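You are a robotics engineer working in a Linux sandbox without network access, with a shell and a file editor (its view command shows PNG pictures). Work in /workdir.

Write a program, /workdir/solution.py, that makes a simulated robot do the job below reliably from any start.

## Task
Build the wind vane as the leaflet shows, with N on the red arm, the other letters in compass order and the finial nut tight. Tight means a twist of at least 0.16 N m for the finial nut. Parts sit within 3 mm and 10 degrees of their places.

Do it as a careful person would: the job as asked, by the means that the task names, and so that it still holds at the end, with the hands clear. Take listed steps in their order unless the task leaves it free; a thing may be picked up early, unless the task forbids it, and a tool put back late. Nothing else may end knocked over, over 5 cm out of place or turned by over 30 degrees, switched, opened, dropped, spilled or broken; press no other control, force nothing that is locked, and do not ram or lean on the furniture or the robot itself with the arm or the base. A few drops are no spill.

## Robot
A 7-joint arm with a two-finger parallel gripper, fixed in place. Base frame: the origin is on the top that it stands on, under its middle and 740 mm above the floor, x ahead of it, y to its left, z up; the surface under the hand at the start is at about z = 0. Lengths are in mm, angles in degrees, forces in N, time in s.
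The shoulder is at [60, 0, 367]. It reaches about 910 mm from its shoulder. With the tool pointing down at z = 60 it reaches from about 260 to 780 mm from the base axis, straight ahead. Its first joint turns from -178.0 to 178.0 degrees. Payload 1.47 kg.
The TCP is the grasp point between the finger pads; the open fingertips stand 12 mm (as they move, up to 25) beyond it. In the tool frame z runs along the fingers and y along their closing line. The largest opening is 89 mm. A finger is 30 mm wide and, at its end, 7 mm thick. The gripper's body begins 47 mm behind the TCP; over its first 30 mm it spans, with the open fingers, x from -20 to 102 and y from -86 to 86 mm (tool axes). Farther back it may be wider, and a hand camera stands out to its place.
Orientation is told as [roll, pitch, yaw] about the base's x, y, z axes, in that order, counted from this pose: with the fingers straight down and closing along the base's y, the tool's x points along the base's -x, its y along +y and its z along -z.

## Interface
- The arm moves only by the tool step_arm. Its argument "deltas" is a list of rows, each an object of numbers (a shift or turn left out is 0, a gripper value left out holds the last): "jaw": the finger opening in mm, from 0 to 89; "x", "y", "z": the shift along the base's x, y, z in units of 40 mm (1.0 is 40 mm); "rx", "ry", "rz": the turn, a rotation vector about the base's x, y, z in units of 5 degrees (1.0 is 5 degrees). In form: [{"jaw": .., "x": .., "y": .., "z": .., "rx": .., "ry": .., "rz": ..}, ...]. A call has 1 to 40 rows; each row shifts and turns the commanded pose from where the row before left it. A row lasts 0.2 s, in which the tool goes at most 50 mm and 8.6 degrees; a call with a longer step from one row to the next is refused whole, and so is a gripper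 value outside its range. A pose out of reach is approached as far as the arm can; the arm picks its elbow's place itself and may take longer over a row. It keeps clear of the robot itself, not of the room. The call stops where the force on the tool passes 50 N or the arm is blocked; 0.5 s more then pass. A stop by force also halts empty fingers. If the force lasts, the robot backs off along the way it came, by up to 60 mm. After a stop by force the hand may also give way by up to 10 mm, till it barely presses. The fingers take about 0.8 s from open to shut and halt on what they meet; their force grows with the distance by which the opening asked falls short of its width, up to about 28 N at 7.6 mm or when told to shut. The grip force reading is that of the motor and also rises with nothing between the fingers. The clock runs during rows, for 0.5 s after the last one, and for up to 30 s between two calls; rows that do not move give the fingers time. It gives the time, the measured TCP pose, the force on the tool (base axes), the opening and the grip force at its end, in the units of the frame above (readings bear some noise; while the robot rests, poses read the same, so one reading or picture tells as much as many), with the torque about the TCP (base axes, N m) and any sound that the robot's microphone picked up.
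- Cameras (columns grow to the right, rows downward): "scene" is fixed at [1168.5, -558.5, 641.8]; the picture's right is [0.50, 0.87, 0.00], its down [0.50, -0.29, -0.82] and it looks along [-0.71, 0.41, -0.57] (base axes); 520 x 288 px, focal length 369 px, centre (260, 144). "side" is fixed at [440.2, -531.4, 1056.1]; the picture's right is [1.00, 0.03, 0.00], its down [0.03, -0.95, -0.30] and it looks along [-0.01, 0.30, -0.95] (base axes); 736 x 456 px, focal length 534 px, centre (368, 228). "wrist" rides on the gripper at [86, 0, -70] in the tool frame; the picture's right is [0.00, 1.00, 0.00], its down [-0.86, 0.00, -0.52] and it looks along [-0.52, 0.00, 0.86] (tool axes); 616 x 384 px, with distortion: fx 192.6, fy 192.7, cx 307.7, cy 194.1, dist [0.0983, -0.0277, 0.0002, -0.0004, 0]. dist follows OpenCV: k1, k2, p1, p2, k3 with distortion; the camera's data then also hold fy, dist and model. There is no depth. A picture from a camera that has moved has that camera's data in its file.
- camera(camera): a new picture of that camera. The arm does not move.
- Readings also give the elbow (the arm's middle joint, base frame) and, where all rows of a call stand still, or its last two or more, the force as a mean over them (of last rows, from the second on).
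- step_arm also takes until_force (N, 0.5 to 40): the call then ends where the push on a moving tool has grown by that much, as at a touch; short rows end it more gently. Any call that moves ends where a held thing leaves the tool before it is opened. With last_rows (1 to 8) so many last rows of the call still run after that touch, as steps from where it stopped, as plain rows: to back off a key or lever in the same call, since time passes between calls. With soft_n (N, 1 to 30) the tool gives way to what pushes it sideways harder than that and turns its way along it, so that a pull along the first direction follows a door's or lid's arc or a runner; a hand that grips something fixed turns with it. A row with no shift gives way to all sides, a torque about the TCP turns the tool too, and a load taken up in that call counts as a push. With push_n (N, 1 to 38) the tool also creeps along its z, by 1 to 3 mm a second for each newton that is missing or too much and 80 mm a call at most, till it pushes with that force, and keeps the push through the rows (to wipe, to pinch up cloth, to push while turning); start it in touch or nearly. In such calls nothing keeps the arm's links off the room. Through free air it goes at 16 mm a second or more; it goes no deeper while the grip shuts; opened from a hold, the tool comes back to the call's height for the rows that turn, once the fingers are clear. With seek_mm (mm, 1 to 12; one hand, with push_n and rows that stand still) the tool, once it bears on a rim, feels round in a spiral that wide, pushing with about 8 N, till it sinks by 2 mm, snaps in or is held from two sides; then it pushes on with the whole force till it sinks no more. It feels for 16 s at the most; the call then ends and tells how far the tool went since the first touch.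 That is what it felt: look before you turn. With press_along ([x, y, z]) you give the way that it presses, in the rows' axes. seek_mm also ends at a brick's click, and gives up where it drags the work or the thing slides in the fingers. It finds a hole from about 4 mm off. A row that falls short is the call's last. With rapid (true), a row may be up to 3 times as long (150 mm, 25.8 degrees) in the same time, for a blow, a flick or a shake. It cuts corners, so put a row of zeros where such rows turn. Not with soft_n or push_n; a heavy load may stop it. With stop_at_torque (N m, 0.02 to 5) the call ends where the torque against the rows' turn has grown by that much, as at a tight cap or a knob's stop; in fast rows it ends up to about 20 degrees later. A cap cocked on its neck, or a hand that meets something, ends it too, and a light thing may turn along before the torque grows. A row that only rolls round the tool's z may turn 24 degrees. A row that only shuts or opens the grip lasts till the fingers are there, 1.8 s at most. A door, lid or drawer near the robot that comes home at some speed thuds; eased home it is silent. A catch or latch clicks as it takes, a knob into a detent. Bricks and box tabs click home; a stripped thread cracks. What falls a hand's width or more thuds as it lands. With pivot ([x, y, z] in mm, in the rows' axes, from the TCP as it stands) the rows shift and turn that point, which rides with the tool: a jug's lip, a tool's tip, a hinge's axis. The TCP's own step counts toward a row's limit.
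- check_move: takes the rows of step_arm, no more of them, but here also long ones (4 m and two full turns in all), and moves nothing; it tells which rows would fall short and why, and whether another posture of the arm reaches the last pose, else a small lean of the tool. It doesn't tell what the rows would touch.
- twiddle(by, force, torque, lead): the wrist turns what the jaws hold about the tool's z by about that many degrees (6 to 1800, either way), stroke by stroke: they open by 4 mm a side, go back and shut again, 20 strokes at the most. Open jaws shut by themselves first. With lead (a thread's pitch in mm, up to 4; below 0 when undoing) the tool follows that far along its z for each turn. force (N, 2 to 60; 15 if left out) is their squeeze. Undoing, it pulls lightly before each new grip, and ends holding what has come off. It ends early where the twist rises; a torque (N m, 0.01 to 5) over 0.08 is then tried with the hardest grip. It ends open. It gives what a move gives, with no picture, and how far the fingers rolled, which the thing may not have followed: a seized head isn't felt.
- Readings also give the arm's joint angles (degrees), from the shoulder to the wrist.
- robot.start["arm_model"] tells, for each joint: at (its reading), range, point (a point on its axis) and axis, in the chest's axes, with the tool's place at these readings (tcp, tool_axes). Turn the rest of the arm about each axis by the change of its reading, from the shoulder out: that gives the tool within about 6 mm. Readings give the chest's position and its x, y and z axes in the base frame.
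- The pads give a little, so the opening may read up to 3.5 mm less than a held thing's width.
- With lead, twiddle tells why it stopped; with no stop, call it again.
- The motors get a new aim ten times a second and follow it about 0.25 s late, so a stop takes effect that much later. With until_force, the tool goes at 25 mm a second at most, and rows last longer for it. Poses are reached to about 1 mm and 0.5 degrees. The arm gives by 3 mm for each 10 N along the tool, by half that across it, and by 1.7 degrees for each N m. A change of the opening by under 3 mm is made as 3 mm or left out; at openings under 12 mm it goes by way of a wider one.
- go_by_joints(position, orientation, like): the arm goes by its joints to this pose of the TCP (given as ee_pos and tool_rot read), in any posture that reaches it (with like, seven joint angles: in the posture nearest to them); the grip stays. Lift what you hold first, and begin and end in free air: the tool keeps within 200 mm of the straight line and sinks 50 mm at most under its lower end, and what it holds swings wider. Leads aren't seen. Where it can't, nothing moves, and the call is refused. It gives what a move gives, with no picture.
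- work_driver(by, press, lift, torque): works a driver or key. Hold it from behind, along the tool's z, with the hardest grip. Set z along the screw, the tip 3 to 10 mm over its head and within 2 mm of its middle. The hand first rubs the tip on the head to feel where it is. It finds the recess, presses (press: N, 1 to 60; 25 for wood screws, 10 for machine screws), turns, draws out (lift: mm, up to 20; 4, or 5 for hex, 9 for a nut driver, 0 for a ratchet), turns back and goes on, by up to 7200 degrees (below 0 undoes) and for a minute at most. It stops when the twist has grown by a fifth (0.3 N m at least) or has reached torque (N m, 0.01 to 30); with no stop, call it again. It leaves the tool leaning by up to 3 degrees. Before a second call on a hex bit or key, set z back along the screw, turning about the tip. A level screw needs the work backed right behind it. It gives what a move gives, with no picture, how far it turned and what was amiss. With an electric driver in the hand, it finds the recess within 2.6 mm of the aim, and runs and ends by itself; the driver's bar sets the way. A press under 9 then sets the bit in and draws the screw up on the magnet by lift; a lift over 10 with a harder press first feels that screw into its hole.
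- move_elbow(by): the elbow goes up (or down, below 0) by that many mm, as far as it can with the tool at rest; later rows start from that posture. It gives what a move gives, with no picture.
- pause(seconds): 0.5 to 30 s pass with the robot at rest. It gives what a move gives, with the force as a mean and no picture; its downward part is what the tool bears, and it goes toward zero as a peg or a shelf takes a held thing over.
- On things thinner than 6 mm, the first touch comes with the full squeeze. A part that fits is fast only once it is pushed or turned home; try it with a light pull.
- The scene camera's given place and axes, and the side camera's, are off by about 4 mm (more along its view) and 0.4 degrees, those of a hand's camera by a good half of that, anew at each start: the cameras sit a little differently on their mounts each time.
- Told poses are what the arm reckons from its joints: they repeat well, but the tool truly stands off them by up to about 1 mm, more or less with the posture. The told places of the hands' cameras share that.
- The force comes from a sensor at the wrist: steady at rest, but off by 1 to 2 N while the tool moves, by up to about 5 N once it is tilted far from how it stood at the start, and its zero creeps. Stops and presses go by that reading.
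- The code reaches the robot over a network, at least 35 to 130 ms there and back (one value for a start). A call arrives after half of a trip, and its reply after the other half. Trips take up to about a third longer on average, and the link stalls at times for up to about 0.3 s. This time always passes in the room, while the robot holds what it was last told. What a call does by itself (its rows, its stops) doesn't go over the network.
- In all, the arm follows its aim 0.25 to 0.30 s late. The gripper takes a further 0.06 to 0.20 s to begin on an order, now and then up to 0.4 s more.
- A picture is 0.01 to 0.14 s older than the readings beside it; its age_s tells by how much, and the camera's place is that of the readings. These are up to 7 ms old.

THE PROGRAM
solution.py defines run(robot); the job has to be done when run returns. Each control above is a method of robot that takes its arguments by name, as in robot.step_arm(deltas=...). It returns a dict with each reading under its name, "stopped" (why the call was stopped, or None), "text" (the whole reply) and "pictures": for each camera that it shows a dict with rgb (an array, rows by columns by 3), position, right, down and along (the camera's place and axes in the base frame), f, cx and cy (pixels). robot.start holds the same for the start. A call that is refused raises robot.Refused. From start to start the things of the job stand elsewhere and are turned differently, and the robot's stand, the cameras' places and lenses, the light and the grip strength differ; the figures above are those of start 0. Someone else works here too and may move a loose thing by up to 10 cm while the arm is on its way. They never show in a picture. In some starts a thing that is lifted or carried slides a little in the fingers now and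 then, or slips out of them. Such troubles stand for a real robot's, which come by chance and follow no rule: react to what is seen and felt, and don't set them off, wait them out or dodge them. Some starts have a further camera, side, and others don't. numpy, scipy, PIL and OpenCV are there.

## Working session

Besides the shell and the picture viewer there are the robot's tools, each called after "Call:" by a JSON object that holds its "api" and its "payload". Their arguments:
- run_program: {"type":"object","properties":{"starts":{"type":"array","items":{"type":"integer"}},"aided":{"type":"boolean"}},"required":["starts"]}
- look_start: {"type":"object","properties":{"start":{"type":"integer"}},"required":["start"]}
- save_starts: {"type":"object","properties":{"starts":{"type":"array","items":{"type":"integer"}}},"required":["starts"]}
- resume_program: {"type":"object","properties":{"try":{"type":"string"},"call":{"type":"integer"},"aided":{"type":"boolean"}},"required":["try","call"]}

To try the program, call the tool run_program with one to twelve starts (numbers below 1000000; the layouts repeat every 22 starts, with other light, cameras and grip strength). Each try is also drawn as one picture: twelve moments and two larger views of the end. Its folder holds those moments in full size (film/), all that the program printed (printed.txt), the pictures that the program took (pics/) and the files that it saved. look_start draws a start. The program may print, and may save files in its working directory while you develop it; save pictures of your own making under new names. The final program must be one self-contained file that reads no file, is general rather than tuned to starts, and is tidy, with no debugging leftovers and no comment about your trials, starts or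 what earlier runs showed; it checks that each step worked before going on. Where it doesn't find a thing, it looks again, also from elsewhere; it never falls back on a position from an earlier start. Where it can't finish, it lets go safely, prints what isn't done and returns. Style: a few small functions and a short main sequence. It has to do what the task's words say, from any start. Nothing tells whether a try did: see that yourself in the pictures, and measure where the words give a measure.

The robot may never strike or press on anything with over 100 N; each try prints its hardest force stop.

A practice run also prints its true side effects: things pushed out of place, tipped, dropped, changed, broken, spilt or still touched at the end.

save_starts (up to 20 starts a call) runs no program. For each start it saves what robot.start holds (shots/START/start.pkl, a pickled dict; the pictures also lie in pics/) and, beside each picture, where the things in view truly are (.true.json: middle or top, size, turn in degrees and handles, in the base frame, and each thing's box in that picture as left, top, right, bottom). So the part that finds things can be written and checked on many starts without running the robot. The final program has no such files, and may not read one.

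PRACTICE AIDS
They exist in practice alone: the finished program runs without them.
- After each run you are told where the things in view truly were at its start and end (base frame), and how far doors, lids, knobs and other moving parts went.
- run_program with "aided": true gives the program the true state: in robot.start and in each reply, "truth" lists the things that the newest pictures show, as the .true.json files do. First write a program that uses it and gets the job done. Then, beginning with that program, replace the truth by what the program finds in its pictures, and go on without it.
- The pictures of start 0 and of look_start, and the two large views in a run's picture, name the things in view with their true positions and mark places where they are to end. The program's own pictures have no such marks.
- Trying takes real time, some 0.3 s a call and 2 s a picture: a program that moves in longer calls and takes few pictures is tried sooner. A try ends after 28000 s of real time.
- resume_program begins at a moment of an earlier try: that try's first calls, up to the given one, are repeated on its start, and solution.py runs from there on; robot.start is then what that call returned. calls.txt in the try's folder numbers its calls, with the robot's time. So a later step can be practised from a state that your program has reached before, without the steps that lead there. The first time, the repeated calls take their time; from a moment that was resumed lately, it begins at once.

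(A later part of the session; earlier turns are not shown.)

```bash
cd /workdir && cat src/50_fit.py src/55_search.py
```

```text
# ---------------------------------------------------------------- fitting models to pictures

Match = namedtuple('Match', 'points pull miss weight support')


def hand_pieces(opening):
    side, end = opening / 2, tip(opening)
    finger = [box((-17, 17), (side, side + 8), (end - 45, end + 1)), box((-13, 13), (side + 2, side + 15), (end - 45, end - 9)),
              np.vstack([box((-20, 20), (side + 2, side + 20), [end - 26]), box((-20, 20), (8, 0.7 * side + 62), [-60])])]
    return [*finger, *[piece * (1, -1, 1) for piece in finger], box((-40, 40), (-60, 60), (-160, -45))]


@cache
def faces(part, opening=0):
    """The planes of each piece of a model."""
    return [np.unique(ConvexHull(piece).equations.round(4), axis=0)
            for piece in (hand_pieces(opening) if part == 'hand' else PIECES[part])]


@cache
def edges(part):
    """Short stretches of a model's edges: middle, span and the normals of the faces on both sides."""
    spacing, rows = max(1.5, np.median(np.ptp(np.vstack(PIECES[part]), axis=0)) / 50), []
    for piece in PIECES[part]:
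        hull = ConvexHull(piece)
        for i, k in product(range(len(hull.simplices)), range(3)):
            normals = hull.equations[[i, hull.neighbors[i, k]], :3]
            if i < hull.neighbors[i, k] and normals[0] @ normals[1] < 0.9999:
                a, b = piece[np.delete(hull.simplices[i], k)]
                count = int(norm(b - a) / spacing) + 1
                rows += [(a + (t + 0.5) / count * (b - a), (b - a) / count, *normals) for t in range(count)]
    rows = np.array(rows)
    for planes, (out, back) in product(faces(part), ((2, 3), (3, 2))):
        beside = rows[:, 0] + 0.5 * rows[:, out] - 0.15 * rows[:, back]
        rows = rows[(beside @ planes[:, :3].T + planes[:, 3]).max(1) > 0]
    return rows


def covered(points, eye, T, pieces):
    """Which points a thing at pose T hides from the eye."""
    hidden, ends = np.zeros(len(points), bool), apply(inverse(T), np.vstack([points, eye]))
    for planes in pieces:
        heights = ends @ planes[:, :3].T + planes[:, 3] + 0.3
        near, far = heights[:-1], heights[-1]
        t = near / (near - far + 1e-9)
        enter = np.where(near > 0, np.where(far > 0, 2, t), 0).max(1)
        hidden |= enter < np.where((near <= 0) & (far > 0), t, 1).min(1)
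    return hidden


class View:
    """A picture of the hand camera, freed of its distortion."""
    ZOOM = 1.5

    def __init__(self, picture, tool, opening):
        K = np.array([[picture['f'], 0, picture['cx']], [0, picture['fy'], picture['cy']], [0, 0, 1]])
        self.size = np.multiply(picture['rgb'].shape[1::-1], self.ZOOM).astype(int)
        self.focal, self.centre = self.ZOOM * picture['f'], self.ZOOM * K[:2, 2]
        lens = np.column_stack([self.focal * X, self.focal * Y, (*self.centre, 1)])
        maps = cv2.initUndistortRectifyMap(K, np.array(picture['dist']), None, lens, self.size, cv2.CV_32FC1)
        self.rgb = cv2.remap(picture['rgb'], *maps, cv2.INTER_CUBIC, borderMode=cv2.BORDER_REPLICATE)
        self.valid = cv2.erode(cv2.remap(np.ones(picture['rgb'].shape[:2], np.uint8), *maps, cv2.INTER_NEAREST),
                               np.ones((7, 7)), borderValue=0)
        self.tool, self.opening, self.masks = tool, opening, {}
        self.camera = pose(picture['position'], np.column_stack([picture[axis] for axis in ('right', 'down', 'along')]))

    @cached_property
    def slopes(self):
        return [cv2.Scharr(self.rgb, cv2.CV_16S, *way) for way in ((1, 0), (0, 1))]

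    @cached_property
    def tints(self):
        """Hue, strength, lightness and redness of the pixels; the teal of the bench sets the white balance."""
        logs = np.log(np.float32(self.rgb) + 8)
        some = logs[::4, ::4][self.valid[::4, ::4] > 0]
        teal = (some[:, 1:] - some[:, :1]).min(1) > 0.1
        red, green, blue = cv2.split(logs - np.median(some[teal] if teal.any() else some, 0))
        redness = red - green - 0.42
        strength, hue = cv2.cartToPolar(redness, green - blue - 0.05, angleInDegrees=True)
        return np.dstack([(hue + 90) % 360 - 90, strength, green, redness])

    @cached_property
    def bench(self):
        """The pixels within the outline of the bench top."""
        teal = cv2.morphologyEx(self.coloured(['teal']) * self.valid, cv2.MORPH_OPEN, np.ones((5, 5)))
        blobs = [blob for blob in cv2.findContours(teal, cv2.RETR_EXTERNAL, cv2.CHAIN_APPROX_SIMPLE)[0]
                 if cv2.contourArea(blob) > 2000]
        return cv2.fillConvexPoly(teal, cv2.convexHull(np.vstack(blobs)), 1) > 0 if blobs else teal > 0

    def coloured(self, colours):
        for colour in set(colours) - set(self.masks):
            self.masks[colour] = cv2.inRange(self.tints, *zip(*TINTS[colour])) > 0
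        return np.any([self.masks[colour] for colour in colours], 0)

    def project(self, points):
        local = apply(inverse(self.camera), points)
        return self.focal * local[..., :2] / np.maximum(local[..., 2:], 1) + self.centre

    def sees(self, points, things):
        """Which points are in the picture and not hidden."""
        seen, eye = sample(self.valid, self.project(points)[None])[0] > 0, self.camera[:3, 3]
        seen[seen] = ~covered(points[seen], eye, self.tool, faces('hand', round(self.opening)))
        for name, T in things.items():
            middle, radius = bounds(name)
            rays, line = points[seen] - eye, apply(T, middle[None])[0] - eye
            near = np.flatnonzero(seen)[norm(np.cross(unit(rays), line), axis=1) < radius]
            if len(near):
                seen[near] = ~covered(points[near], eye, T, faces(kind(name)))
        return seen

    def outline(self, name, T, things):
        """The stretches of a thing's edges that show in the picture."""
        rows = edges(kind(name))
        facing = np.einsum('nk,njk->nj', unit(apply(inverse(T), self.camera[None, :3, 3]) - rows[:, 0]), rows[:, 2:])
        rim = (facing[:, 0] > 0) != (facing[:, 1] > 0)
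        crease = (facing.min(1) > 0.1) & ((rows[:, 2] * rows[:, 3]).sum(1) < 0.8)
        rows = rows[rim | crease]
        return rows[self.sees(apply(T, rows[:, 0]), {**things, name: T})]

    def match(self, rows, T, reach):
        """Looks across each stretch, within reach (pixels), for the edge in the picture."""
        points = apply(T, rows[:, 0])
        at = self.project(points)
        span = self.project(apply(T, rows[:, 0] + rows[:, 1])) - at
        along, steps = unit(span), np.arange(-int(2 * reach) - 2, int(2 * reach) + 3)
        across = along[:, ::-1] * (1, -1)
        slope = np.stack([sample(image, at[:, None] + steps[:, None] * across[:, None]) for image in self.slopes], -1) / 32
        height, slant = [norm(np.einsum('nsck,nk->nsc', slope, way), axis=2) for way in (across, along)]
        before, peak, after = height[:, :-2], height[:, 1:-1], height[:, 2:]
        miss = steps[1:-1] + 0.5 * (after - before) / np.maximum(2 * peak - before - after, 1e-6)
        clear = np.maximum(peak - slant[:, 1:-1], 0) * (peak >= np.maximum(before, after))
        worth = clear / (clear + 6) * np.exp(-0.5 * np.minimum(miss / reach, 9) ** 2)
        best = np.arange(len(rows)), worth.argmax(1)
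        local = apply(inverse(self.camera), points)
        pull = np.column_stack([across, -(across * local[:, :2]).sum(1) / local[:, 2]]) * self.focal / local[:, 2:]
        return Match(points, pull @ self.camera[:3, :3].T, miss[best].clip(-50, 50), worth[best], norm(span, axis=1))


def sample(image, at):
    return cv2.remap(image, np.float32(at), None, cv2.INTER_LINEAR) if at.size else np.zeros(at.shape[:2] + image.shape[2:])


@cache
def bounds(name):
    """Middle and radius of a ball round a thing."""
    corners = np.vstack(PIECES[kind(name)])
    middle = (corners.min(0) + corners.max(0)) / 2
    return middle, norm(corners - middle, axis=1).max()


def middle_of(name, T):
    return apply(T, bounds(name)[0][None])[0]


def levers(points, pull, about):
    """How a shift (mm) and a turn (degrees) about a point move the edges across the picture."""
    return np.hstack([pull, np.radians(np.cross(points - about, pull))])


def twisted(T, twist, about):
    return pose(about + twist[:3], turn_matrix(twist[3:])) @ shifted(T, -about)


def fit(views, name, T, things, doubt, reach):
    """Fits a thing's edges to the pictures. doubt: how far shift and turn may be off, per axis.

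    Returns the pose and the share of its outline that the pictures bear out."""
    start, about, twist = T, middle_of(name, T), np.zeros(6)
    for turn, width in enumerate(np.geomspace(reach, 1.1, 9)):
        if turn % 3 == 0:
            outlines = [view.outline(name, T, things) for view in views]
        found = Match(*map(np.concatenate, zip(*[view.match(rows, T, width) for view, rows in zip(views, outlines)])))
        J, weight = levers(found.points, found.pull, middle_of(name, T)), found.weight * found.support / (4 * width ** 2)
        stiffness = np.diag(np.power(doubt, -2.))
        twist += np.linalg.solve(J.T * weight @ J + stiffness, J.T * weight @ found.miss - stiffness @ twist)
        T = twisted(start, twist, about)
    return T, found.weight @ found.support / (found.support.sum() + 20)


def calibrate(views, name, T, things):
    """Finds how the camera sits on its mount, from pictures of one upright thing. Returns that and its pose."""
    told, start, about, twist = [view.camera for view in views], T, middle_of(name, T), np.zeros(12)
    stiffness = np.diag(np.power([10, 10, 0.5, 0.1, 0.1, 5, 3, 3, 4, 0.4, 0.4, 0.4], -2.))
    for width in np.geomspace(6, 1.1, 12):
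        normal, pull = stiffness.copy(), -stiffness @ twist
        for view in views:
            found, C = view.match(view.outline(name, T, things), T, width), view.camera
            J = np.hstack([levers(found.points, found.pull, middle_of(name, T)),
                           -levers(found.points, found.pull, C[:3, 3]) @ np.kron(np.eye(2), C[:3, :3])])
            weight = found.weight * found.support / (4 * width ** 2)
            normal, pull = normal + J.T * weight @ J, pull + J.T * weight @ found.miss
        twist += np.linalg.solve(normal, pull)
        T, error = twisted(start, twist[:6], about), pose(twist[6:9], turn_matrix(twist[9:]))
        for view, camera in zip(views, told):
            view.camera = camera @ error
    return error, T


# ---------------------------------------------------------------- finding things by colour and shape

Guess = namedtuple('Guess', 'score name pose')

# Limits of hue (degrees), strength, lightness and redness (logs of ratios).
ANY = (-999, 999)
TINTS = {
    'teal': ((135, 225), (0.25, 9), (-1.2, 9), ANY),
    'red': ((-15, 32), (0.5, 9), ANY, ANY),
    'orange': ((28, 76), ANY, (-9, 0.3), (0.48, 9)),
    'copper': ((28, 86), (0.25, 9), (-9, 0.3), (0.12, 9)),
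    'gold': ((70, 105), (0.5, 9), ANY, (-9, 0.48)),
    'wood': ((42, 95), (0.2, 1.5), (-1.2, 9), (-9, 0.48)),
    'white': (ANY, (0, 0.25), (-0.55, 9), ANY),
    'paper': (ANY, (0, 0.25), (0.1, 9), ANY),
    'grey': (ANY, (0, 0.2), (-1.3, 0.4), ANY),
    'black': (ANY, (0, 0.5), (-9, -0.5), (-0.42, 9)),
    'seal': ((-25, 42), (0.13, 1.3), (-1.1, 0.6), ANY)}
COLOURS = {
    **dict.fromkeys('ESW', ['white']), **dict.fromkeys(('board', 'rest'), ['wood']),
    'N': ['red'], 'bearing': ['seal'], 'hub': ['grey'], 'scoop': ['orange'], 'cover': ['black'],
    'vane': ['copper'], 'nut': ['gold'], 'cross': ['black', 'grey', 'red'], 'leaflet': ['paper']}
# Turns that leave a thing's silhouette much the same.
TWINS = {**dict.fromkeys(('N', 'E', 'S', 'board', 'rest'), yawed([180])), 'hub': yawed(range(15, 120, 15)),
         'scoop': pose(7 * Z, turn_matrix(np.outer(range(45, 360, 45), unit(np.array([52, 0, 12]))))) @ pose(-7 * Z)}
UPRIGHT, TUMBLED = (5, 5, 0.2, 0.1, 0.1, 10), (5, 5, 5, 10, 10, 10)


def grown(mask):
    return cv2.dilate(np.uint8(mask), np.ones((5, 5))) > 0


def silhouette(view, pieces, T):
    mask = np.zeros_like(view.valid)
    for piece in pieces:
        points = apply(T, np.linspace(piece[:, None], piece, 12).reshape(-1, 3) if len(piece) == 8 else piece)
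        points = points[(points - view.camera[:3, 3]) @ view.camera[:3, 2] > 10]
        if len(points):
            cv2.fillConvexPoly(mask, cv2.convexHull(view.project(points).clip(-9999, 9999).astype(np.int32)), 1)
    return grown(mask)


def evidence(view, colours, things):
    """Per pixel: how much it speaks for a further thing of these colours, and whether it tells anything."""
    sought = grown(view.coloured(colours)) & ~view.coloured(['teal'])
    telling = (view.valid > 0) & ~silhouette(view, hand_pieces(view.opening), view.tool)
    if colours != ['paper']:
        telling &= view.bench
    for name, T in things.items():
        if name in ('leaflet', 'stand'):
            telling &= ~silhouette(view, PIECES[name], T)
        elif name != 'walls':
            telling &= ~(silhouette(view, PIECES[kind(name)], T) & grown(view.coloured(COLOURS[kind(name)])) & sought)
    return cv2.GaussianBlur(np.float32(np.dstack([np.where(sought, 1, -1) * telling, telling])), (0, 0), 1.2)


def votes(views, maps, points):
    """The mean vote for each row of points; near views count most, and blind ones a little."""
    vote = weight = 0
    for view, image in zip(views, maps):
        nearness = 1 / ((points[:, :1] - view.camera[:3, 3]) ** 2).sum((1, 2))
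        ayes, telling = sample(image, view.project(points)).mean(1).T
        vote, weight = vote + nearness * ayes, weight + nearness * (telling + 0.8 / len(views))
    return vote / weight * (1 + 0.8 / len(views))


@cache
def marks(part):
    """Points spread over a thing that show its colour."""
    points = lathe((8.2, 10), (8.2, 0), sides=50) if part == 'bearing' else surface(part)
    chosen, far = [], np.full(len(points), np.inf)
    for _ in range(70):
        chosen.append(points[far.argmax()])
        far = np.minimum(far, norm(points - chosen[-1], axis=1))
    return np.array(chosen)


def likeness(views, maps, part, poses):
    """How well the silhouette of a thing lies on its colour, from -1 to 1."""
    points = apply(poses, marks(part))
    return votes(views, maps, points) - 0.03 * np.maximum(-1 - points[..., 2].min(1), 0)


@cache
def rests(part):
    """Poses in which a part can lie on the bench."""
    planes, middle = ConvexHull(np.vstack(PIECES[part])).equations, surface(part).mean(0)
    feet = middle - planes[:, :3] * (planes @ (*middle, 1))[:, None]
    stable = planes[(feet @ planes[:, :3].T + planes[:, 3]).max(1) < 0.3]
    lying = pose(-stable[:, 3:] * Z, np.array([Rotation.align_vectors([-Z], [down])[0].as_matrix() for down in stable[:, :3]]))
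    leaning = pose(9 * Z, spin(0, RANDOM.uniform(0, 360, len(lying)))) @ pose(-7 * Z)
    return np.vstack([lying, leaning]) if part == 'scoop' else lying


def climb(views, maps, part, spots, yaws, tumbled):
    """Tries many poses at some spots and improves the best of them at random."""
    count, (middle, radius) = 6000 if tumbled else 1500, bounds(part)
    poses = yawed(RANDOM.choice(yaws, count)) @ (RANDOM.choice(rests(part), count) if tumbled else pose())
    shifts = RANDOM.choice(spots, count) - apply(poses, RANDOM.choice(marks(part), (count, 1)))[:, 0]
    shifts[:, 2] = RANDOM.choice([0, 0, 12], count) * (part in SITES)
    poses = shifted(poses, shifts)
    scores = likeness(views, maps, part, poses)
    spread = np.multiply((1, 1, 0.5 * tumbled, tumbled, 0.7 * tumbled, 2), np.repeat((2 + radius / 12, 7), 3))
    for keep, scale in zip(np.geomspace(count / 50, 8, 11).astype(int), np.geomspace(1.3, 0.1, 11)):
        poses, twists = poses[np.argsort(-scores)[:keep]], RANDOM.normal(0, scale, (keep, 20, 6)) * spread
        twists[:, 0], about = 0, apply(poses, middle[None])
        turns = turn_matrix(twists[..., 3:].reshape(-1, 3)).reshape(keep, 20, 3, 3)
        tried = pose(about + twists[..., :3], turns) @ shifted(poses[:, None], -about)
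        scores = likeness(views, maps, part, tried.reshape(-1, 4, 4)).reshape(keep, 20)
        poses, scores = tried[np.arange(keep), scores.argmax(1)], scores.max(1)
    kept = []
    for T in poses[np.argsort(-scores)]:
        if all(np.greater(gap(T, other), (8, 25)).any() for other in kept):
            kept.append(T)
    return kept[:3]


def judged(views, maps, name, T, things, tumbled):
    """Fits a rough pose to the edges and scores it; lying poses start a little behind."""
    if name == 'bearing' and T[2, 2] < 0:
        T = T @ pose(10 * Z, DOWN)
    T, share = fit(views, name, T, things, TUMBLED if tumbled else UPRIGHT, 4 + bounds(name)[1] / 30)
    return Guess(share + 0.4 * likeness(views, maps, kind(name), T[None])[0] - 0.06 * tumbled, name, T)


def guess(views, maps, names, things, spots, yaws):
    """Guesses at what lies at some spots: upright at first, then in any pose."""
    guesses = []
    for tumbled in [True] if kind(names[0]) == 'scoop' else [False, True] if kind(names[0]) in SITES else [False]:
        if max([found.score for found in guesses], default=0) < 0.75:
            for name in names:
                poses = climb(views, maps, kind(name), spots, yaws, tumbled)
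                poses += [poses[0] @ turn for turn in TWINS.get(kind(name), ())]
                guesses += [judged(views, maps, name, T, things, tumbled) for T in poses]
    return guesses


def search(views, names, things, area, tries, yaws=range(360)):
    """Guesses, the best first, at the likeliest places of an area, for things of one colour."""
    maps = [evidence(view, COLOURS[kind(names[0])], things) for view in views]
    radius, heights = bounds(names[0])[1], (60, 130, 200) if names == ['leaflet'] else (8, 20)
    hot = np.max([[votes(views, maps, row[:, None] + height * Z) for row in area] for height in heights], 0).clip(0, 1) ** 2
    guesses = []
    for _ in range(tries):
        heat = cv2.GaussianBlur(hot, (0, 0), radius / 4 / norm(area[0, 1] - area[0, 0]))
        seed = area.reshape(-1, 3)[heat.argmax()]
        spots = area[(hot > 0.1) & (norm(area - seed, axis=2) < radius)]
        if not len(spots):
            break
        blur = [norm(view.camera[:3, 3] - seed) / (sample(image, view.project(seed[None, None]))[0, 0, 1] + 0.3 * view.sees(seed[None], {})[0] + 0.01)
                for view, image in zip(views, maps)]
        guesses += guess(*[[items[i] for i in np.argsort(blur)[:4]] for items in (views, maps)], names, things, spots, yaws)
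        hot[norm(area - seed, axis=2) < 0.7 * radius] = 0
    return sorted(guesses, key=lambda found: -found.score)


def patch(T, xs, ys, spacing=4):
    """A grid of points on the bench."""
    x, y = np.meshgrid(np.arange(*xs, spacing), np.arange(*ys, spacing))
    return apply(T, np.dstack([x, y, 0 * x])) * (1, 1, 0)


LOOKALIKES = [[['board'], ['rest']], [['N'], ['vane'], ['nut'], ['scoop 1', 'scoop 2', 'scoop 3']],
              [['E', 'S', 'W'], ['hub'], ['cover']], [['bearing']]]


def discover(views, wanted, things, area, spare=1, least=0.45):
    """Searches an area for some things, those of strong colours first; returns the poses of those found."""
    found = {}
    for group in LOOKALIKES:
        guesses, known = [], {**things, **found}
        group = [[name for name in names if name in wanted] for names in group]
        for names in filter(None, group):
            guesses += search(views, sorted(set(map(kind, names))), known, area, sum(map(len, group)) + spare)
        for score, part, T in sorted(guesses, key=lambda guess: -guess.score):
            names = [name for name in wanted if kind(name) == part and name not in found]
            if names and score > least and not any(overlap(part, T, *other) for other in found.items()):
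                found[names[0]] = T
                SCORES[names[0]] = score
    return found


SCORES = {}


def overlap(name, T, other, U):
    """Whether two things would take up the same room."""
    inside = [(apply(inverse(U) @ T, surface(name)) @ planes[:, :3].T + planes[:, 3]).max(1) < 1 for planes in faces(kind(other))]
    return np.any(inside, 0).mean() > (0.25 if kind(other) not in SITES else 0.08)
```

```bash
cd /workdir && cat dev/p1.py dev/pcommon.py dev/c1.py dev/lib.py dev/data.py dev/truthpose.py dev/offline.py; cat /tmp/g.py; cat /tmp/f.py
```

```text
def lower(arm, seat, rims, push, end=0.3):
    arm.nudge(); zero, radius = arm.force, 0.4
    for _ in range(70):
        left, force = (arm.tool - seat)[2, 3], arm.force - zero
        log('     ', (arm.tool - seat)[:3, 3], force, arm.opening, radius)
        if left < end or force[2] > push and left < 2.5: return True
        if force[2] > push:
            radius += 0.5
            if radius > 3.5: return False
            arm.circle(radius)
            if left - (arm.tool - seat)[2, 3] > 0.5: radius = 0.4
        else:
            step = np.clip(min(left - rim - 2 for rim in (*rims, 0) if left > rim - 2.5), 1, 20)
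            n = int(step / 4) + 1
            arm.nudge(*[np.r_[0.15 * force[:2], -step] / n] * n)
    return False

def press(arm, goal, most, zero, hold=0.5):
    stuck, step = 0, 0.8
    for _ in range(70):
        miss, force = (goal - arm.tool)[:3, 3], arm.force - zero
        log('     p', -miss, force, arm.opening, step)
        if miss[2] > -0.2: return True
        if force[2] > most: return False
        before = arm.tool[2, 3]
        n = int(step / 2) + 1
        arm.nudge(*[np.r_[0.15 * force[:2] + hold * miss[:2], -step] / n] * n)
        sank = before - arm.tool[2, 3]
        step = np.clip(min(sank * 1.5, -miss[2] - sank - 3), 0.9, 5)

def travel(arm, space, shape, *path):
    for attempt in range(4):
        nodes = route(space, shape, arm.joints, *space.ways(*path))
        try:
            for a, b in zip(nodes, nodes[1:]):
                for q in joint_steps(a, b, 45 / (1 + attempt)):
                    stop = arm.hop(q)
                    if stop: raise Trouble(stop)
            return
        except arm.robot.Refused as e:
            log('REFUSED', arm.joints.tolist(), q.round(1).tolist(), frames(np.linspace(arm.joints, q, 5))[:, 6, :3, 3].round().tolist())

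def fork(at, yaw, tilt, z):
    R = spin(2, yaw) @ DOWN @ spin(1, tilt)
    corner = np.array([-12.5 * np.sign(tilt) * -1 * 0 + 12.5 * np.sign(-R[2, 0]) * (tilt != 0), 0, tip(13) - 3.5])
    return pose(np.r_[at[:2], z + 3.5] - R @ corner, R)

def run(robot):
    arm = Arm(robot)
    th = {k: np.array(v) for k, v in min(LAYOUTS, key=lambda L: norm(np.array(L[0]) - robot.start['ee_pos']))[1].items()}
    arm.move(shifted(arm.tool, 60 * Z))
    for name in ['bearing', 'hub', 'scoop 1', 'scoop 2', 'scoop 3', 'cover', 'vane', 'nut']:
        now = true_poses(truth(robot))
        for k, T in now.items():
            if kind(k) != 'scoop' and (k in ('cross', 'hub', name) or k not in th): th[k] = T
        if name not in th: continue
        sp = Space({k: v for k, v in th.items() if k != name})
        op = pick_options(sp, name, th[name])
        if name == 'nut': op = some(op, (op.tool[:, 2, 2] < -.999) & (norm(op.tool[:, :2, 3], axis=1) < .1))
        pl, ex = seats(th, name)
        p = next(plans(sp, op, th[name], pl, ex, drop_of(name)), None) if len(op.cost) else None
        if p is None: log(name, 'NO PLAN'); continue
        g, pt = th[name] @ p.hold.tool, p.place @ p.hold.tool
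        log('=====', name, p.hold.width, round(lean(g)), round(lean(pt)))
        path = pick_path(g)
        arm.jaws(p.hold.opening)
        travel(arm, Space(th), hand_balls(p.hold.opening), *path); snap(arm, name + ' hover')
        arm.move(g, 8, until_force=5); snap(arm, name + ' around')
        arm.jaws(0); state(arm, 'shut', g); held = inverse(arm.tool) @ th[name]; held[1, 3] = inverse(p.hold.tool)[1, 3]
        arm.move(path[2], 10); state(arm, 'lift', g); snap(arm, name + ' lifted', held)
        if arm.opening < 2: continue
        pt = p.place @ inverse(held); path = place_path(pt, drop_of(name))
        if not len(sp.ways(*path)[0]): path = place_path(p.place @ p.hold.tool, drop_of(name))
        travel(arm, sp, np.vstack([hand_balls(p.hold.width), load_balls(name, held)]), *path)
        snap(arm, name + ' above', held); show(robot, name)
        entry = drop_of(name) - 10
        arm.move(shifted(pt, (entry + 3) * Z), 3); state(arm, 'near', pt); snap(arm, name + ' near', held)
        if name == 'nut':
            arm.nudge(); zero = arm.force
            lower(arm, pt, [entry], 3, end=entry - 3); show(robot, name)
            for k in range(4):
                arm.note(robot.twiddle(by=360 if k == 0 else 1080, force=15, torque=0.22, lead=2)); state(arm, 'twiddle', pt); log(arm.reply['text'][:600]); show(robot, name)
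        elif name == 'bearing':
            arm.nudge(); zero = arm.force
            while arm.force[2] - zero[2] < 4 and (arm.tool - pt)[2, 3] > entry - 5: arm.nudge((*(0.15 * (arm.force - zero)[:2]), -1)); state(arm, '   down', pt)
            for radius in (1, 1.7, 2.4):
                arm.circle(radius); state(arm, '   circle', pt)
                if arm.force[2] - zero[2] < 4: arm.nudge((*(0.15 * (arm.force - zero)[:2]), -1)); state(arm, '   down', pt)
            show(robot, name)
            press(arm, shifted(arm.tool, -4 * Z), 30, zero, 0); show(robot, name)
            at = (arm.tool @ held)[:3, 3] + 10 * Z
            arm.jaws(38); arm.move(shifted(arm.tool, 20 * Z)); arm.jaws(13); show(robot, name)
            yaw = heading(arm.tool[:3, 1]) - 90; tilt = 30 if arm.tool[2, 0] < 0 else -30
            for t, z0, z1 in ((0, at[2] + 8, 80), (30, 84, 58)):
                arm.move(fork(at, yaw, t, z0), 10); arm.nudge(); state(arm, 'fork', fork(at, yaw, t, z1))
                if t == 0: zero = arm.force
                press(arm, fork(at, yaw, t, z1), 38, zero); show(robot, name); snap(arm, 'pressed')
                arm.nudge(*[3 * Z] * 5)
            arm.jaws(30)
        else:
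            ok = lower(arm, pt, [entry, entry - 12] if name in HEIGHTS else [entry], 2.5); log('lowered', ok)
            show(robot, name)
            arm.jaws(p.hold.opening); state(arm, 'open', pt)
        arm.move(backed(arm.tool, HOVER), 10, until_force=8); state(arm, 'back', pt); snap(arm, name + ' done'); show(robot, name)
        th[name] = p.place
        pickle.dump(PICS, open('pics.pkl', 'wb'))

import pickle
LOG = open('log.txt', 'w')
def log(*a): print(*a, file=LOG, flush=True)
np.set_printoptions(precision=2, suppress=True, linewidth=200)
PICS = []
def snap(arm, tag, held=None):
    r = arm.robot.camera(camera='wrist')
    PICS.append(dict(tag=tag, pic=r['pictures']['wrist'], tool=arm.tool.copy(), opening=arm.opening, truth=r['truth'], held=held))
def truth(robot):
    out = {}
    for cam in ('scene', 'wrist'):
        for t in robot.camera(camera=cam)['truth']: out[(t['name'], tuple(t['centre']))] = t
    return list(out.values())
def state(arm, tag, ref=None):
    log(f'{tag:14s} t={arm.reply["clock"]:.0f}', arm.tool[:3, 3] - (0 if ref is None else ref[:3, 3]), 'F', arm.force, 'w', arm.opening, (arm.reply['stopped'] or '')[:70])
def show(robot, name):
    log('   true', [(t['centre'], t['yaw'], t['tilt']) for t in truth(robot) if TRUE_NAMES.get(t['name']) in (kind(name), 'cross', 'hub' if 'scoop' in name else '')])

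def run(robot):
    arm = Arm(robot); seen = {}
    p = robot.start['pictures']['wrist']
    mount = inverse(arm.tool) @ pose(p['position'], np.column_stack([p['right'], p['down'], p['along']]))
    def take(tag):
        snap(arm, tag); PICS[-1]['joints'] = arm.joints
        for t in PICS[-1]['truth']: seen[(t['name'], tuple(t['centre']) if t['name'] == 'wind scoop' else 0)] = t
    def look(space, target, way, distance, tag):
        for tool in viewpoints(space, arm, mount, np.array(target, float), way, distance)[:3]:
            try: arm.travel(space, hand_balls(round(arm.opening)), tool)
            except Trouble as e: log(tag, 'TROUBLE', e); continue
            take(tag); log(tag, arm.reply['clock'], (arm.tool @ mount)[:3, 3] - target, lean(arm.tool).round()); return
        log(tag, 'NO VIEW')
    take('start')
    arm.move(shifted(arm.tool, max(345 - arm.tool[2, 3], 1) * Z)); arm.jaws(0)
    high = Space({}, 285)
    for a in (-50, 0, 50):
        look(high, SHOULDER * X + spin(2, a) @ (380 * X), Z - 0.15 * spin(2, a) @ X, 400, 'survey')
        for t in robot.camera(camera='scene')['truth']: seen[(t['name'], tuple(t['centre']) if t['name'] == 'wind scoop' else 0)] = t
    cross = true_poses(seen.values())['cross']
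    for x in (-120, 120):
        look(high, apply(cross, np.array([[x, 300, 80]]))[0], cross[:3, :3] @ (Z - 0.6 * Y), 380, 'survey')
    th = true_poses(seen.values())
    low = Space({k: th[k] for k in ('cross', 'leaflet')}, 110)
    for x, y in ((-110, 130), (-330, 130), (-330, -120), (-110, -120), (110, -120), (330, -120), (330, 130), (110, 130)):
        look(low, apply(cross, np.array([[x, y, 0]]))[0], cross[:3, :3] @ (Z - 0.25 * Y * np.sign(y)), 250, 'low')
    th = true_poses(seen.values()); log(list(th))
    sp = Space(th)
    for a in (45, 135, 225, 315):
        look(sp, cross[:3, 3] + 40 * Z, cross[:3, :3] @ spin(2, a) @ (0.7 * X + Z), 220, 'cross')
    for name, T in th.items():
        if kind(name) in SITES:
            mid = apply(T, surface(name)).mean(0)
            for a in (90, 0, -90):
                look(sp, mid, spin(2, heading(T[:3, 0]) + a) @ (0.9 * X + Z), 125 if name != 'vane' else 160, name)
    pickle.dump(dict(pics=PICS, mount=mount, seen=list(seen.values())), open('pics.pkl', 'wb'))
import sys,glob,pickle,time,json
sys.path.insert(0,'/workdir/dev')
for _f in sorted(glob.glob('/workdir/src/*.py')): exec(compile(open(_f).read(),_f,'exec'))
exec(compile(open('/workdir/dev/truthpose.py').read(),'truthpose','exec'))
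from truth import things as saved_things
np.set_printoptions(precision=2,suppress=True,linewidth=200)
def save(p,im): cv2.imwrite(p,np.ascontiguousarray(im[:,:,::-1]))
exec(open('/workdir/dev/lib.py').read())
def load(run,tags=None):
    D=pickle.load(open(f'/workdir/runs/{run}/pics.pkl','rb'))
    D['pics']=[p for p in D['pics'] if tags is None or p['tag'].split()[0] in (*tags,'cross','survey','low')]
    for p in D['pics']: p['view']=View(p['pic'],p['tool'],p['opening'])
    return D
def draw(view,items,things={},size=(300,300),focus=None,gamma=.7,pad=1.15,dots=True):
    name,T=focus or items[0]
    uv=view.project(apply(T,np.vstack(PIECES[kind(name)]))); lo,hi=uv.min(0),uv.max(0)
    z=min(np.array(size)/((hi-lo)*pad+6)); o=(lo+hi)/2-np.array(size)/2/z
    im=cv2.warpAffine(np.uint8(255*(view.rgb.clip(0,255)/255)**gamma),np.array([[z,0,-o[0]*z],[0,z,-o[1]*z]]),size,flags=cv2.INTER_CUBIC)
    for name,T in items if dots else []:
        for p in (view.project(apply(T,view.outline(name,T,things)[:,0]))-o)*z:
            cv2.circle(im,tuple((p*16).astype(int).tolist()),14,(255,0,255),-1,cv2.LINE_AA,4)
    return im
def sheet(ims,n,path='/tmp/a.png'):
    ims=list(ims)
    while len(ims)%n: ims.append(0*ims[0])
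    save(path,np.vstack([np.hstack(ims[i:i+n]) for i in range(0,len(ims),n)]))
RUNS=['023_start%d'%n for n in (22,24,33,38,39,41,32)]
def prepared(run,tags=None):
    D=load(run,tags); th=true_poses(D['seen'])
    V=[p['view'] for p in D['pics'] if p['tag'] in('cross','survey','low')]
    err,T=calibrate(V,'cross',th['cross'],th)
    for p in D['pics']:
        if p['tag'] not in('cross','survey','low'): p['view'].camera=p['view'].camera@err
    D.update(th=th,err=err,cross=T); return D
def of(D,*tags): return [p['view'] for p in D['pics'] if p['tag'] in tags]
TRUE_NAMES = {'north letter':'N','east letter':'E','south letter':'S','west letter':'W','ball bearing':'bearing','cup hub':'hub','wind scoop':'scoop','hub cover':'cover','fish vane':'vane','finial nut':'nut','compass cross':'cross','leaflet':'leaflet','cup board':'board','vane rest':'rest'}
def true_poses(things):
    out = {}; k = 0
    for t in things:
        n = TRUE_NAMES.get(t['name'])
        if n is None: continue
        pts = np.vstack(PIECES[n]); mid = (pts.min(0) + pts.max(0)) / 2
        if n == 'leaflet': mid = np.array([0, 0, 133.])
        if n == 'board': mid = np.array([0, 0, 10.])
        R = spin(2, t['yaw'])
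        if n == 'scoop':
            k += 1; n = f'scoop {k}'
            if t['tilt'] > 60:
                ext = t['foot_top_z'][1] - t['foot_top_z'][0]
                R = R @ (spin(0, 90) if ext < 23 else spin(1, -(ext - 20) / 77 * 57.3) @ spin(0, -90))
        if n == 'vane': R = R @ spin(1, t['tilt'])
        out[n] = pose(np.array(t['centre']) - R @ mid, R)
    return out
exec(open('/workdir/dev/lib.py').read())
ORDER=['N','E','W','S','bearing','hub','scoop 1','scoop 2','scoop 3','cover','vane','nut']
def world(i):
    t=saved_things(i); th=true_poses(t.values() if isinstance(t,dict) else t)
    th['stand']=pose()
    if 'cross' in th: th['walls']=th['cross'].copy()
    return th
exec(open('/workdir/dev/offline.py').read())
for i in range(int(sys.argv[1]),22,2):
    th=world(i); out=[]; t=time.time()
    if 'cross' not in th: print(i,'no cross'); continue
    for name in ORDER:
        if name not in th: out.append(name+':absent'); continue
        p=direct_plan(th,name)
        if p is None:
            t1=time.time(); p=staging_plan(th,name,True)
            out.append(f'{name}:'+(f'STAGE(w{p.hold.width:.0f} c{p.hold.cost:.0f} lean{lean(th[name]@p.hold.aim):.0f} skew{gap(p.hold.aim,p.hold.tool)[1]:.0f} zz{p.place[2,1]:.1f}' if p else 'NONE(')+f' r{norm(th[name][:2,3]):.0f} {time.time()-t1:.0f}s)')
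        elif p.hold.cost>60: out.append(f'{name}:(w{p.hold.width:.0f} c{p.hold.cost:.0f} lean{lean(th[name]@p.hold.aim):.0f}/{lean(p.place@p.hold.aim):.0f})')
        s=seats(th,name); th[name]=s[np.argmin(gap(s,p.place)[0])] if p else s[0]
    print(i,f'{time.time()-t:.0f}s',*out,flush=True)
exec(open('/workdir/dev/data.py').read())
def err(name,T,th):
    k=min([k for k in th if kind(k)==kind(name)],key=lambda k:norm(middle_of(k,th[k])-middle_of(k,T)),default=None)
    if k is None: return 'none'
    d=norm(middle_of(k,th[k])-middle_of(k,T)); a=gap(T,th[k])[1]
    if kind(k) in ('bearing','cover','nut'): a=np.degrees(np.arccos(T[2,2].clip(-1,1)))
    if kind(k)=='hub': a=abs((a+60)%120-60)
    return f'{d:.0f}/{a:.0f}'
ALL=[n for g in LOOKALIKES for m in g for n in m]
for r in RUNS[int(sys.argv[1])::2]:
    D=prepared(r,()); th=D['th']; C=D['cross']; things={'stand':pose(),'cross':C}; t=time.time()
    things['leaflet']=search(of(D,'survey'),['leaflet'],things,patch(C,(-400,400),(150,480),8),1,yaws=heading(C[:3,0])+np.arange(-45,45))[0].pose
    F=discover(of(D,'low','cross','survey'),ALL,things,patch(C,(-500,540),(-240,390)))
    print(r,f'{time.time()-t:.0f}s',*[f'{k} {SCORES[k]:.2f} {err(k,F[k],th)} |' if k in F else k+' MISSING |' for k in ALL],flush=True)
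```

View /workdir/start0/pics/000_side.png

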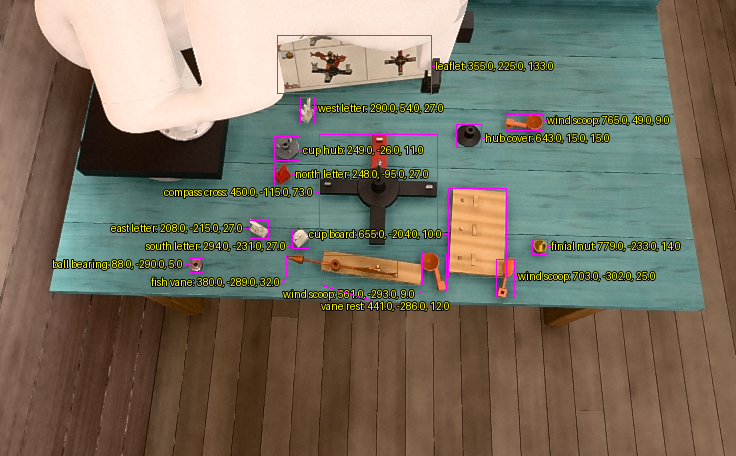

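```bash
cd /workdir && cat dev/p2.py; cat dev/layouts.py | head -80; ls runs | tail -20; ls runs/023_start22
```

```text
HELD=np.array([[0.8668967489356029, 2.22036772409098e-17, 0.49848773975383026, -14.554068748246522], [2.5457360993705402e-17, -1.0, 5.992414516560591e-18, -0.0], [0.49848773975383026, 2.1215290272597628e-17, -0.8668967489356028, 25.545112716889136], [0.0, 0.0, 0.0, 1.0]])

def go(arm, d):
    n = int(norm(d) / 4) + 1
    return arm.note(arm.robot.step_arm(deltas=[dict(zip('xyz', (np.array(d) / 40 / n).tolist()))] * n + [{}, {}]))
def at(arm): return (arm.tool @ HELD)[:3, 3]
def run(robot):
    arm = Arm(robot)
    for off in [(3,0),(2.2,0),(1.5,0),(-3,0),(-2.2,0),(-1.5,0),(0,2.5),(0,1.5),(0,-2.5),(0,-1.5),(.7,0),(-.7,0),(0,0)]:
        aim = np.array([435., 202, 148]) + (*off, 0)
        go(arm, (0, 0, max(aim[2] - at(arm)[2], 0)))
        for k in range(3): go(arm, aim - at(arm))
        zero = arm.force.copy(); log('==', off, at(arm) - (435, 202, 146), zero)
        for k in range(12):
            f = arm.force - zero
            go(arm, (*(0.15 * f[:2] + 0.5 * (aim - at(arm))[:2]), -0.8))
            log('   ', at(arm) - (435, 202, 146), arm.force - zero, np.array(arm.reply['moment']))
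            if (arm.force - zero)[2] > 7: break
        show(robot, 'bearing')
        go(arm, (0, 0, 3))
LAYOUTS=[([456.9, 73.6, 302.9], {'N': [[0.0175, -0.9998, 0.0, 362.0], [0.9998, 0.0175, 0.0, 22.0], [0.0, 0.0, 1.0, 0.0734], [0.0, 0.0, 0.0, 1.0]], 'E': [[-0.5592, -0.829, 0.0, 207.0], [0.829, -0.5592, 0.0, 128.0], [0.0, 0.0, 1.0, 0.0734], [0.0, 0.0, 0.0, 1.0]], 'S': [[-0.2419, 0.9703, 0.0, 440.0], [-0.9703, -0.2419, 0.0, -70.0], [0.0, 0.0, 1.0, 0.5646], [0.0, 0.0, 0.0, 1.0]], 'W': [[-0.5, 0.866, 0.0, 564.0], [-0.866, -0.5, 0.0, 18.0], [0.0, 0.0, 1.0, 0.0734], [0.0, 0.0, 0.0, 1.0]], 'bearing': [[0.9962, -0.0872, 0.0, 267.0], [0.0872, 0.9962, 0.0, -152.0], [0.0, 0.0, 1.0, 0.0], [0.0, 0.0, 0.0, 1.0]], 'hub': [[0.9336, -0.3584, 0.0, 241.0], [0.3584, 0.9336, 0.0, 63.0], [0.0, 0.0, 1.0, 0.0], [0.0, 0.0, 0.0, 1.0]], 'scoop 1': [[0.7172, 0.056, 0.6947, 648.7588], [-0.6926, -0.0541, 0.7193, 219.4531], [0.0778, -0.997, 0.0, 8.7131], [0.0, 0.0, 0.0, 1.0]], 'scoop 2': [[0.8883, 0.0694, -0.454, 725.534], [0.4526, 0.0353, 0.891, 265.4308], [0.0778, -0.997, 0.0, 8.7131], [0.0, 0.0, 0.0, 1.0]], 'scoop 3': [[-0.7748, -0.0605, -0.6293, 605.8439], [0.6274, 0.049, -0.7771, 274.6506], [0.0778, -0.997, 0.0, 8.7131], [0.0, 0.0, 0.0, 1.0]], 'cover': [[-0.309, -0.9511, 0.0, 721.0], [0.9511, -0.309, 0.0, 449.0], [0.0, 0.0, 1.0, 0.0], [0.0, 0.0, 0.0, 1.0]], 'vane': [[0.7071, -0.7071, 0.0, 563.0711], [0.7071, 0.7071, 0.0, 89.0711], [0.0, 0.0, 1.0, 11.5], [0.0, 0.0, 0.0, 1.0]], 'nut': [[-0.8829, 0.4695, 0.0, 451.0], [-0.4695, -0.8829, 0.0, 533.0], [0.0, 0.0, 1.0, 0.0], [0.0, 0.0, 0.0, 1.0]], 'rest': [[0.7071, -0.7071, 0.0, 555.0], [0.7071, 0.7071, 0.0, 81.0], [0.0, 0.0, 1.0, 0.0], [0.0, 0.0, 0.0, 1.0]], 'cross': [[0.7071, -0.7071, 0.0, 435.0], [0.7071, 0.7071, 0.0, 202.0], [0.0, 0.0, 1.0, 0.0],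 [0.0, 0.0, 0.0, 1.0]], 'board': [[0.5736, -0.8192, 0.0, 573.0], [0.8192, 0.5736, 0.0, 373.0], [0.0, 0.0, 1.0, 0.0], [0.0, 0.0, 0.0, 1.0]]}), ([176.9, -316.2, 256.3], {'N': [[0.4695, 0.8829, 0.0, 25.0], [-0.8829, 0.4695, 0.0, -222.0], [0.0, 0.0, 1.0, 0.0734], [0.0, 0.0, 0.0, 1.0]], 'E': [[-0.0175, -0.9998, 0.0, 83.0], [0.9998, -0.0175, 0.0, -278.0], [0.0, 0.0, 1.0, 0.0734], [0.0, 0.0, 0.0, 1.0]], 'S': [[-0.3256, -0.9455, 0.0, 120.0], [0.9455, -0.3256, 0.0, -173.0], [0.0, 0.0, 1.0, 0.5646], [0.0, 0.0, 0.0, 1.0]], 'W': [[0.9848, 0.1736, 0.0, 95.0], [-0.1736, 0.9848, 0.0, -327.0], [0.0, 0.0, 1.0, 0.0734], [0.0, 0.0, 0.0, 1.0]], 'bearing': [[-0.1736, -0.9848, 0.0, 261.0], [0.9848, -0.1736, 0.0, -62.0], [0.0, 0.0, 1.0, 0.0], [0.0, 0.0, 0.0, 1.0]], 'hub': [[0.9848, -0.1736, 0.0, 113.0], [0.1736, 0.9848, 0.0, -393.0], [0.0, 0.0, 1.0, 0.0], [0.0, 0.0, 0.0, 1.0]], 'scoop 1': [[0.4985, 0.0389, 0.866, 628.4539], [-0.8634, -0.0674, 0.5, -83.1606], [0.0778, -0.997, 0.0, 8.7131], [0.0, 0.0, 0.0, 1.0]], 'scoop 2': [[0.1731, 0.0135, -0.9848, 604.6987], [0.9818, 0.0767, 0.1736, -301.9432], [0.0778, -0.997, 0.0, 20.7131], [0.0, 0.0, 0.0, 1.0]], 'scoop 3': [[0.7172, 0.056, 0.6947, 596.7588], [-0.6926, -0.0541, 0.7193, -387.5469], [0.0778, -0.997, 0.0, 8.7131], [0.0, 0.0, 0.0, 1.0]], 'cover': [[-0.5736, -0.8192, 0.0, 752.0], [0.8192, -0.5736, 0.0, -44.0], [0.0, 0.0, 1.0, 0.0], [0.0, 0.0, 0.0, 1.0]], 'vane': [[-0.9962, 0.0872, 0.0, 310.0381], [-0.0872, -0.9962, 0.0, -379.8716], [0.0, 0.0, 1.0, 11.5], [0.0, 0.0, 0.0, 1.0]], 'nut': [[-0.848, 0.5299, 0.0, 509.0], [-0.5299, -0.848, 0.0, -295.0], [0.0, 0.0, 1.0, 0.0], [0.0, 0.0, 0.0, 1.0]], 'rest': [[0.9986, 0.0523, 0.0, 356.0], [-0.0523, 0.9986, 0.0, -381.0], [0.0, 0.0, 1.0, 0.0], [0.0, 0.0, 0.0, 1.0]], 'cross': [[1.0, -0.0, 0.0, 350.0], [0.0, 1.0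, 0.0, -215.0], [0.0, 0.0, 1.0, 0.0], [0.0, 0.0, 0.0, 1.0]]}), ([332.1, 271.8, 307.1], {'N': [[-0.9998, 0.0175, 0.0, 255.0], [-0.0175, -0.9998, 0.0, 147.0], [0.0, 0.0, 1.0, 0.0734], [0.0, 0.0, 0.0, 1.0]], 'E': [[0.1908, 0.9816, 0.0, 376.0], [-0.9816, 0.1908, 0.0, 298.0], [0.0, 0.0, 1.0, 0.0734], [0.0, 0.0, 0.0, 1.0]], 'S': [[0.7314, 0.682, 0.0, 452.0], [-0.682, 0.7314, 0.0, -27.0], [0.0, 0.0, 1.0, 0.5646], [0.0, 0.0, 0.0, 1.0]], 'W': [[0.515, 0.8572, 0.0, 404.0], [-0.8572, 0.515, 0.0, -86.0], [0.0, 0.0, 1.0, 0.0734], [0.0, 0.0, 0.0, 1.0]], 'bearing': [[0.4226, -0.9063, 0.0, 316.0], [0.9063, 0.4226, 0.0, 101.0], [0.0, 0.0, 1.0, 0.0], [0.0, 0.0, 0.0, 1.0]], 'hub': [[-0.515, -0.8572, 0.0, 291.0], [0.8572, -0.515, 0.0, -44.0], [0.0, 0.0, 1.0, 0.0], [0.0, 0.0, 0.0, 1.0]], 'scoop 1': [[0.5135, 0.0401, -0.8572, 597.6911], [0.8546, 0.0667, 0.515, 407.7605], [0.0778, -0.997, 0.0, 8.7131], [0.0, 0.0, 0.0, 1.0]], 'scoop 2': [[0.4779, 0.0815, -0.8746, 656.0312], [0.8622, 0.147, 0.4848, 351.9073], [0.168, -0.9858, 0.0, 10.8796], [0.0, 0.0, 0.0, 1.0]], 'scoop 3': [[-0.6274, -0.049, -0.7771, 728.9484], [0.7748, 0.0605, -0.6293, 125.3151], [0.0778, -0.997, 0.0, 8.7131], [0.0, 0.0, 0.0, 1.0]], 'cover': [[0.5878, 0.809, 0.0, 541.0], [-0.809, 0.5878, 0.0, 601.0], [0.0, 0.0, 1.0, 0.0], [0.0, 0.0, 0.0, 1.0]], 'vane': [[0.7071, -0.7071, 0.0, 592.0711], [0.7071, 0.7071, 0.0, 59.0711], [0.0, 0.0, 1.0, 11.5], [0.0, 0.0, 0.0, 1.0]], 'nut': [[0.2588, 0.9659, 0.0, 550.0], [-0.9659, 0.2588, 0.0, 464.0], [0.0, 0.0, 1.0, 0.0], [0.0, 0.0, 0.0, 1.0]], 'leaflet': [[0.7986, -0.6018, 0.0, 231.0973], [0.6018, 0.7986, 0.0, 401.198], [0.0, 0.0, 1.0, 0.0], [0.0, 0.0, 0.0, 1.0]], 'cross': [[0.7071, -0.7071, 0.0, 470.0], [0.7071, 0.7071, 0.0, 166.0], [0.0, 0.0, 1.0, 0.0], [0.0, 0.0, 0.0, 1.0]], 'board': [[0.766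, -0.6428, 0.0, 656.0], [0.6428, 0.766, 0.0, 302.0], [0.0, 0.0, 1.0, 0.0], [0.0, 0.0, 0.0, 1.0]]}), ([525.4, 50.7, 245.4], {'N': [[0.0523, 0.9986, 0.0, 753.0], [-0.9986, 0.0523, 0.0, -241.0], [0.0, 0.0, 1.0, 0.0734], [0.0, 0.0, 0.0, 1.0]], 'E': [[-0.9976, -0.0698, 0.0, 492.0], [0.0698, -0.9976, 0.0, 80.0], [0.0, 0.0, 1.0, 0.0734], [0.0, 0.0, 0.0, 1.0]], 'S': [[0.4067, 0.9135, 0.0, 743.0], [-0.9135, 0.4067, 0.0, -135.0], [0.0, 0.0, 1.0, 0.5646], [0.0, 0.0, 0.0, 1.0]], 'W': [[0.9272, 0.3746, 0.0, 751.0], [-0.3746, 0.9272, 0.0, -86.0], [0.0, 0.0, 1.0, 0.0734], [0.0, 0.0, 0.0, 1.0]], 'bearing': [[-0.3256, -0.9455, 0.0, 619.0], [0.9455, -0.3256, 0.0, -313.0], [0.0, 0.0, 1.0, 0.0], [0.0, 0.0, 0.0, 1.0]], 'hub': [[-0.8387, -0.5446, 0.0, 876.0], [0.5446, -0.8387, 0.0, -157.0], [0.0, 0.0, 1.0, 0.0], [0.0, 0.0, 0.0, 1.0]], 'scoop 1': [[0.7291, 0.0569, 0.682, 164.6166], [-0.6799, -0.0531, 0.7314, -223.1633], [0.0778, -0.997, 0.0, 8.7131], [0.0, 0.0, 0.0, 1.0]], 'scoop 2': [[0.0, -0.0, -1.0, 384.4], [0.997, 0.0778, 0.0, -124.2224], [0.0778, -0.997, 0.0, 8.7131], [0.0, 0.0, 0.0, 1.0]], 'scoop 3': [[0.1215, 0.0095, 0.9925, 282.9321], [-0.9895, -0.0773, 0.1219, -43.2527], [0.0778, -0.997, 0.0, 20.7131], [0.0, 0.0, 0.0, 1.0]], 'cover': [[-0.6691, -0.7431, 0.0, 222.0], [0.7431, -0.6691, 0.0, -393.0], [0.0, 0.0, 1.0, 0.0], [0.0, 0.0, 0.0, 1.0]], 'vane': [[0.9903, -0.1392, 0.0, 787.9027], [0.1392, 0.9903, 0.0, 53.3917], [0.0, 0.0, 1.0, -0.5], [0.0, 0.0, 0.0, 1.0]], 'nut': [[0.3746, -0.9272, 0.0, 377.0], [0.9272, 0.3746, 0.0, 10.0], [0.0, 0.0, 1.0, 0.0], [0.0, 0.0, 0.0, 1.0]], 'rest': [[-1.0, -0.0, 0.0, 550.0], [0.0, -1.0, 0.0, 35.0], [0.0, 0.0, 1.0, 0.0], [0.0, 0.0, 0.0, 1.0]], 'cross': [[-1.0, 0.0, 0.0, 550.0], [-0.0, -1.0, 0.0, -135.0], [0.0, 0.0, 1.0, 0.0], [0.0, 0.0, 0.0, 1.0]], 'board':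 [[-0.9998, 0.0175, 0.0, 295.0], [-0.0175, -0.9998, 0.0, -128.0], [0.0, 0.0, 1.0, 0.0], [0.0, 0.0, 0.0, 1.0]]})]
019_start20
019_start5
019_start7
020_start18
021_start12
021_start18
021_start5
021_start7
022_start22
022_start24
022_start26
022_start33
023_start22
023_start24
023_start26
023_start32
023_start33
023_start38
023_start39
023_start41
calls.txt
film
film.png
log.txt
pics
pics.pkl
printed.txt
solution.py
```

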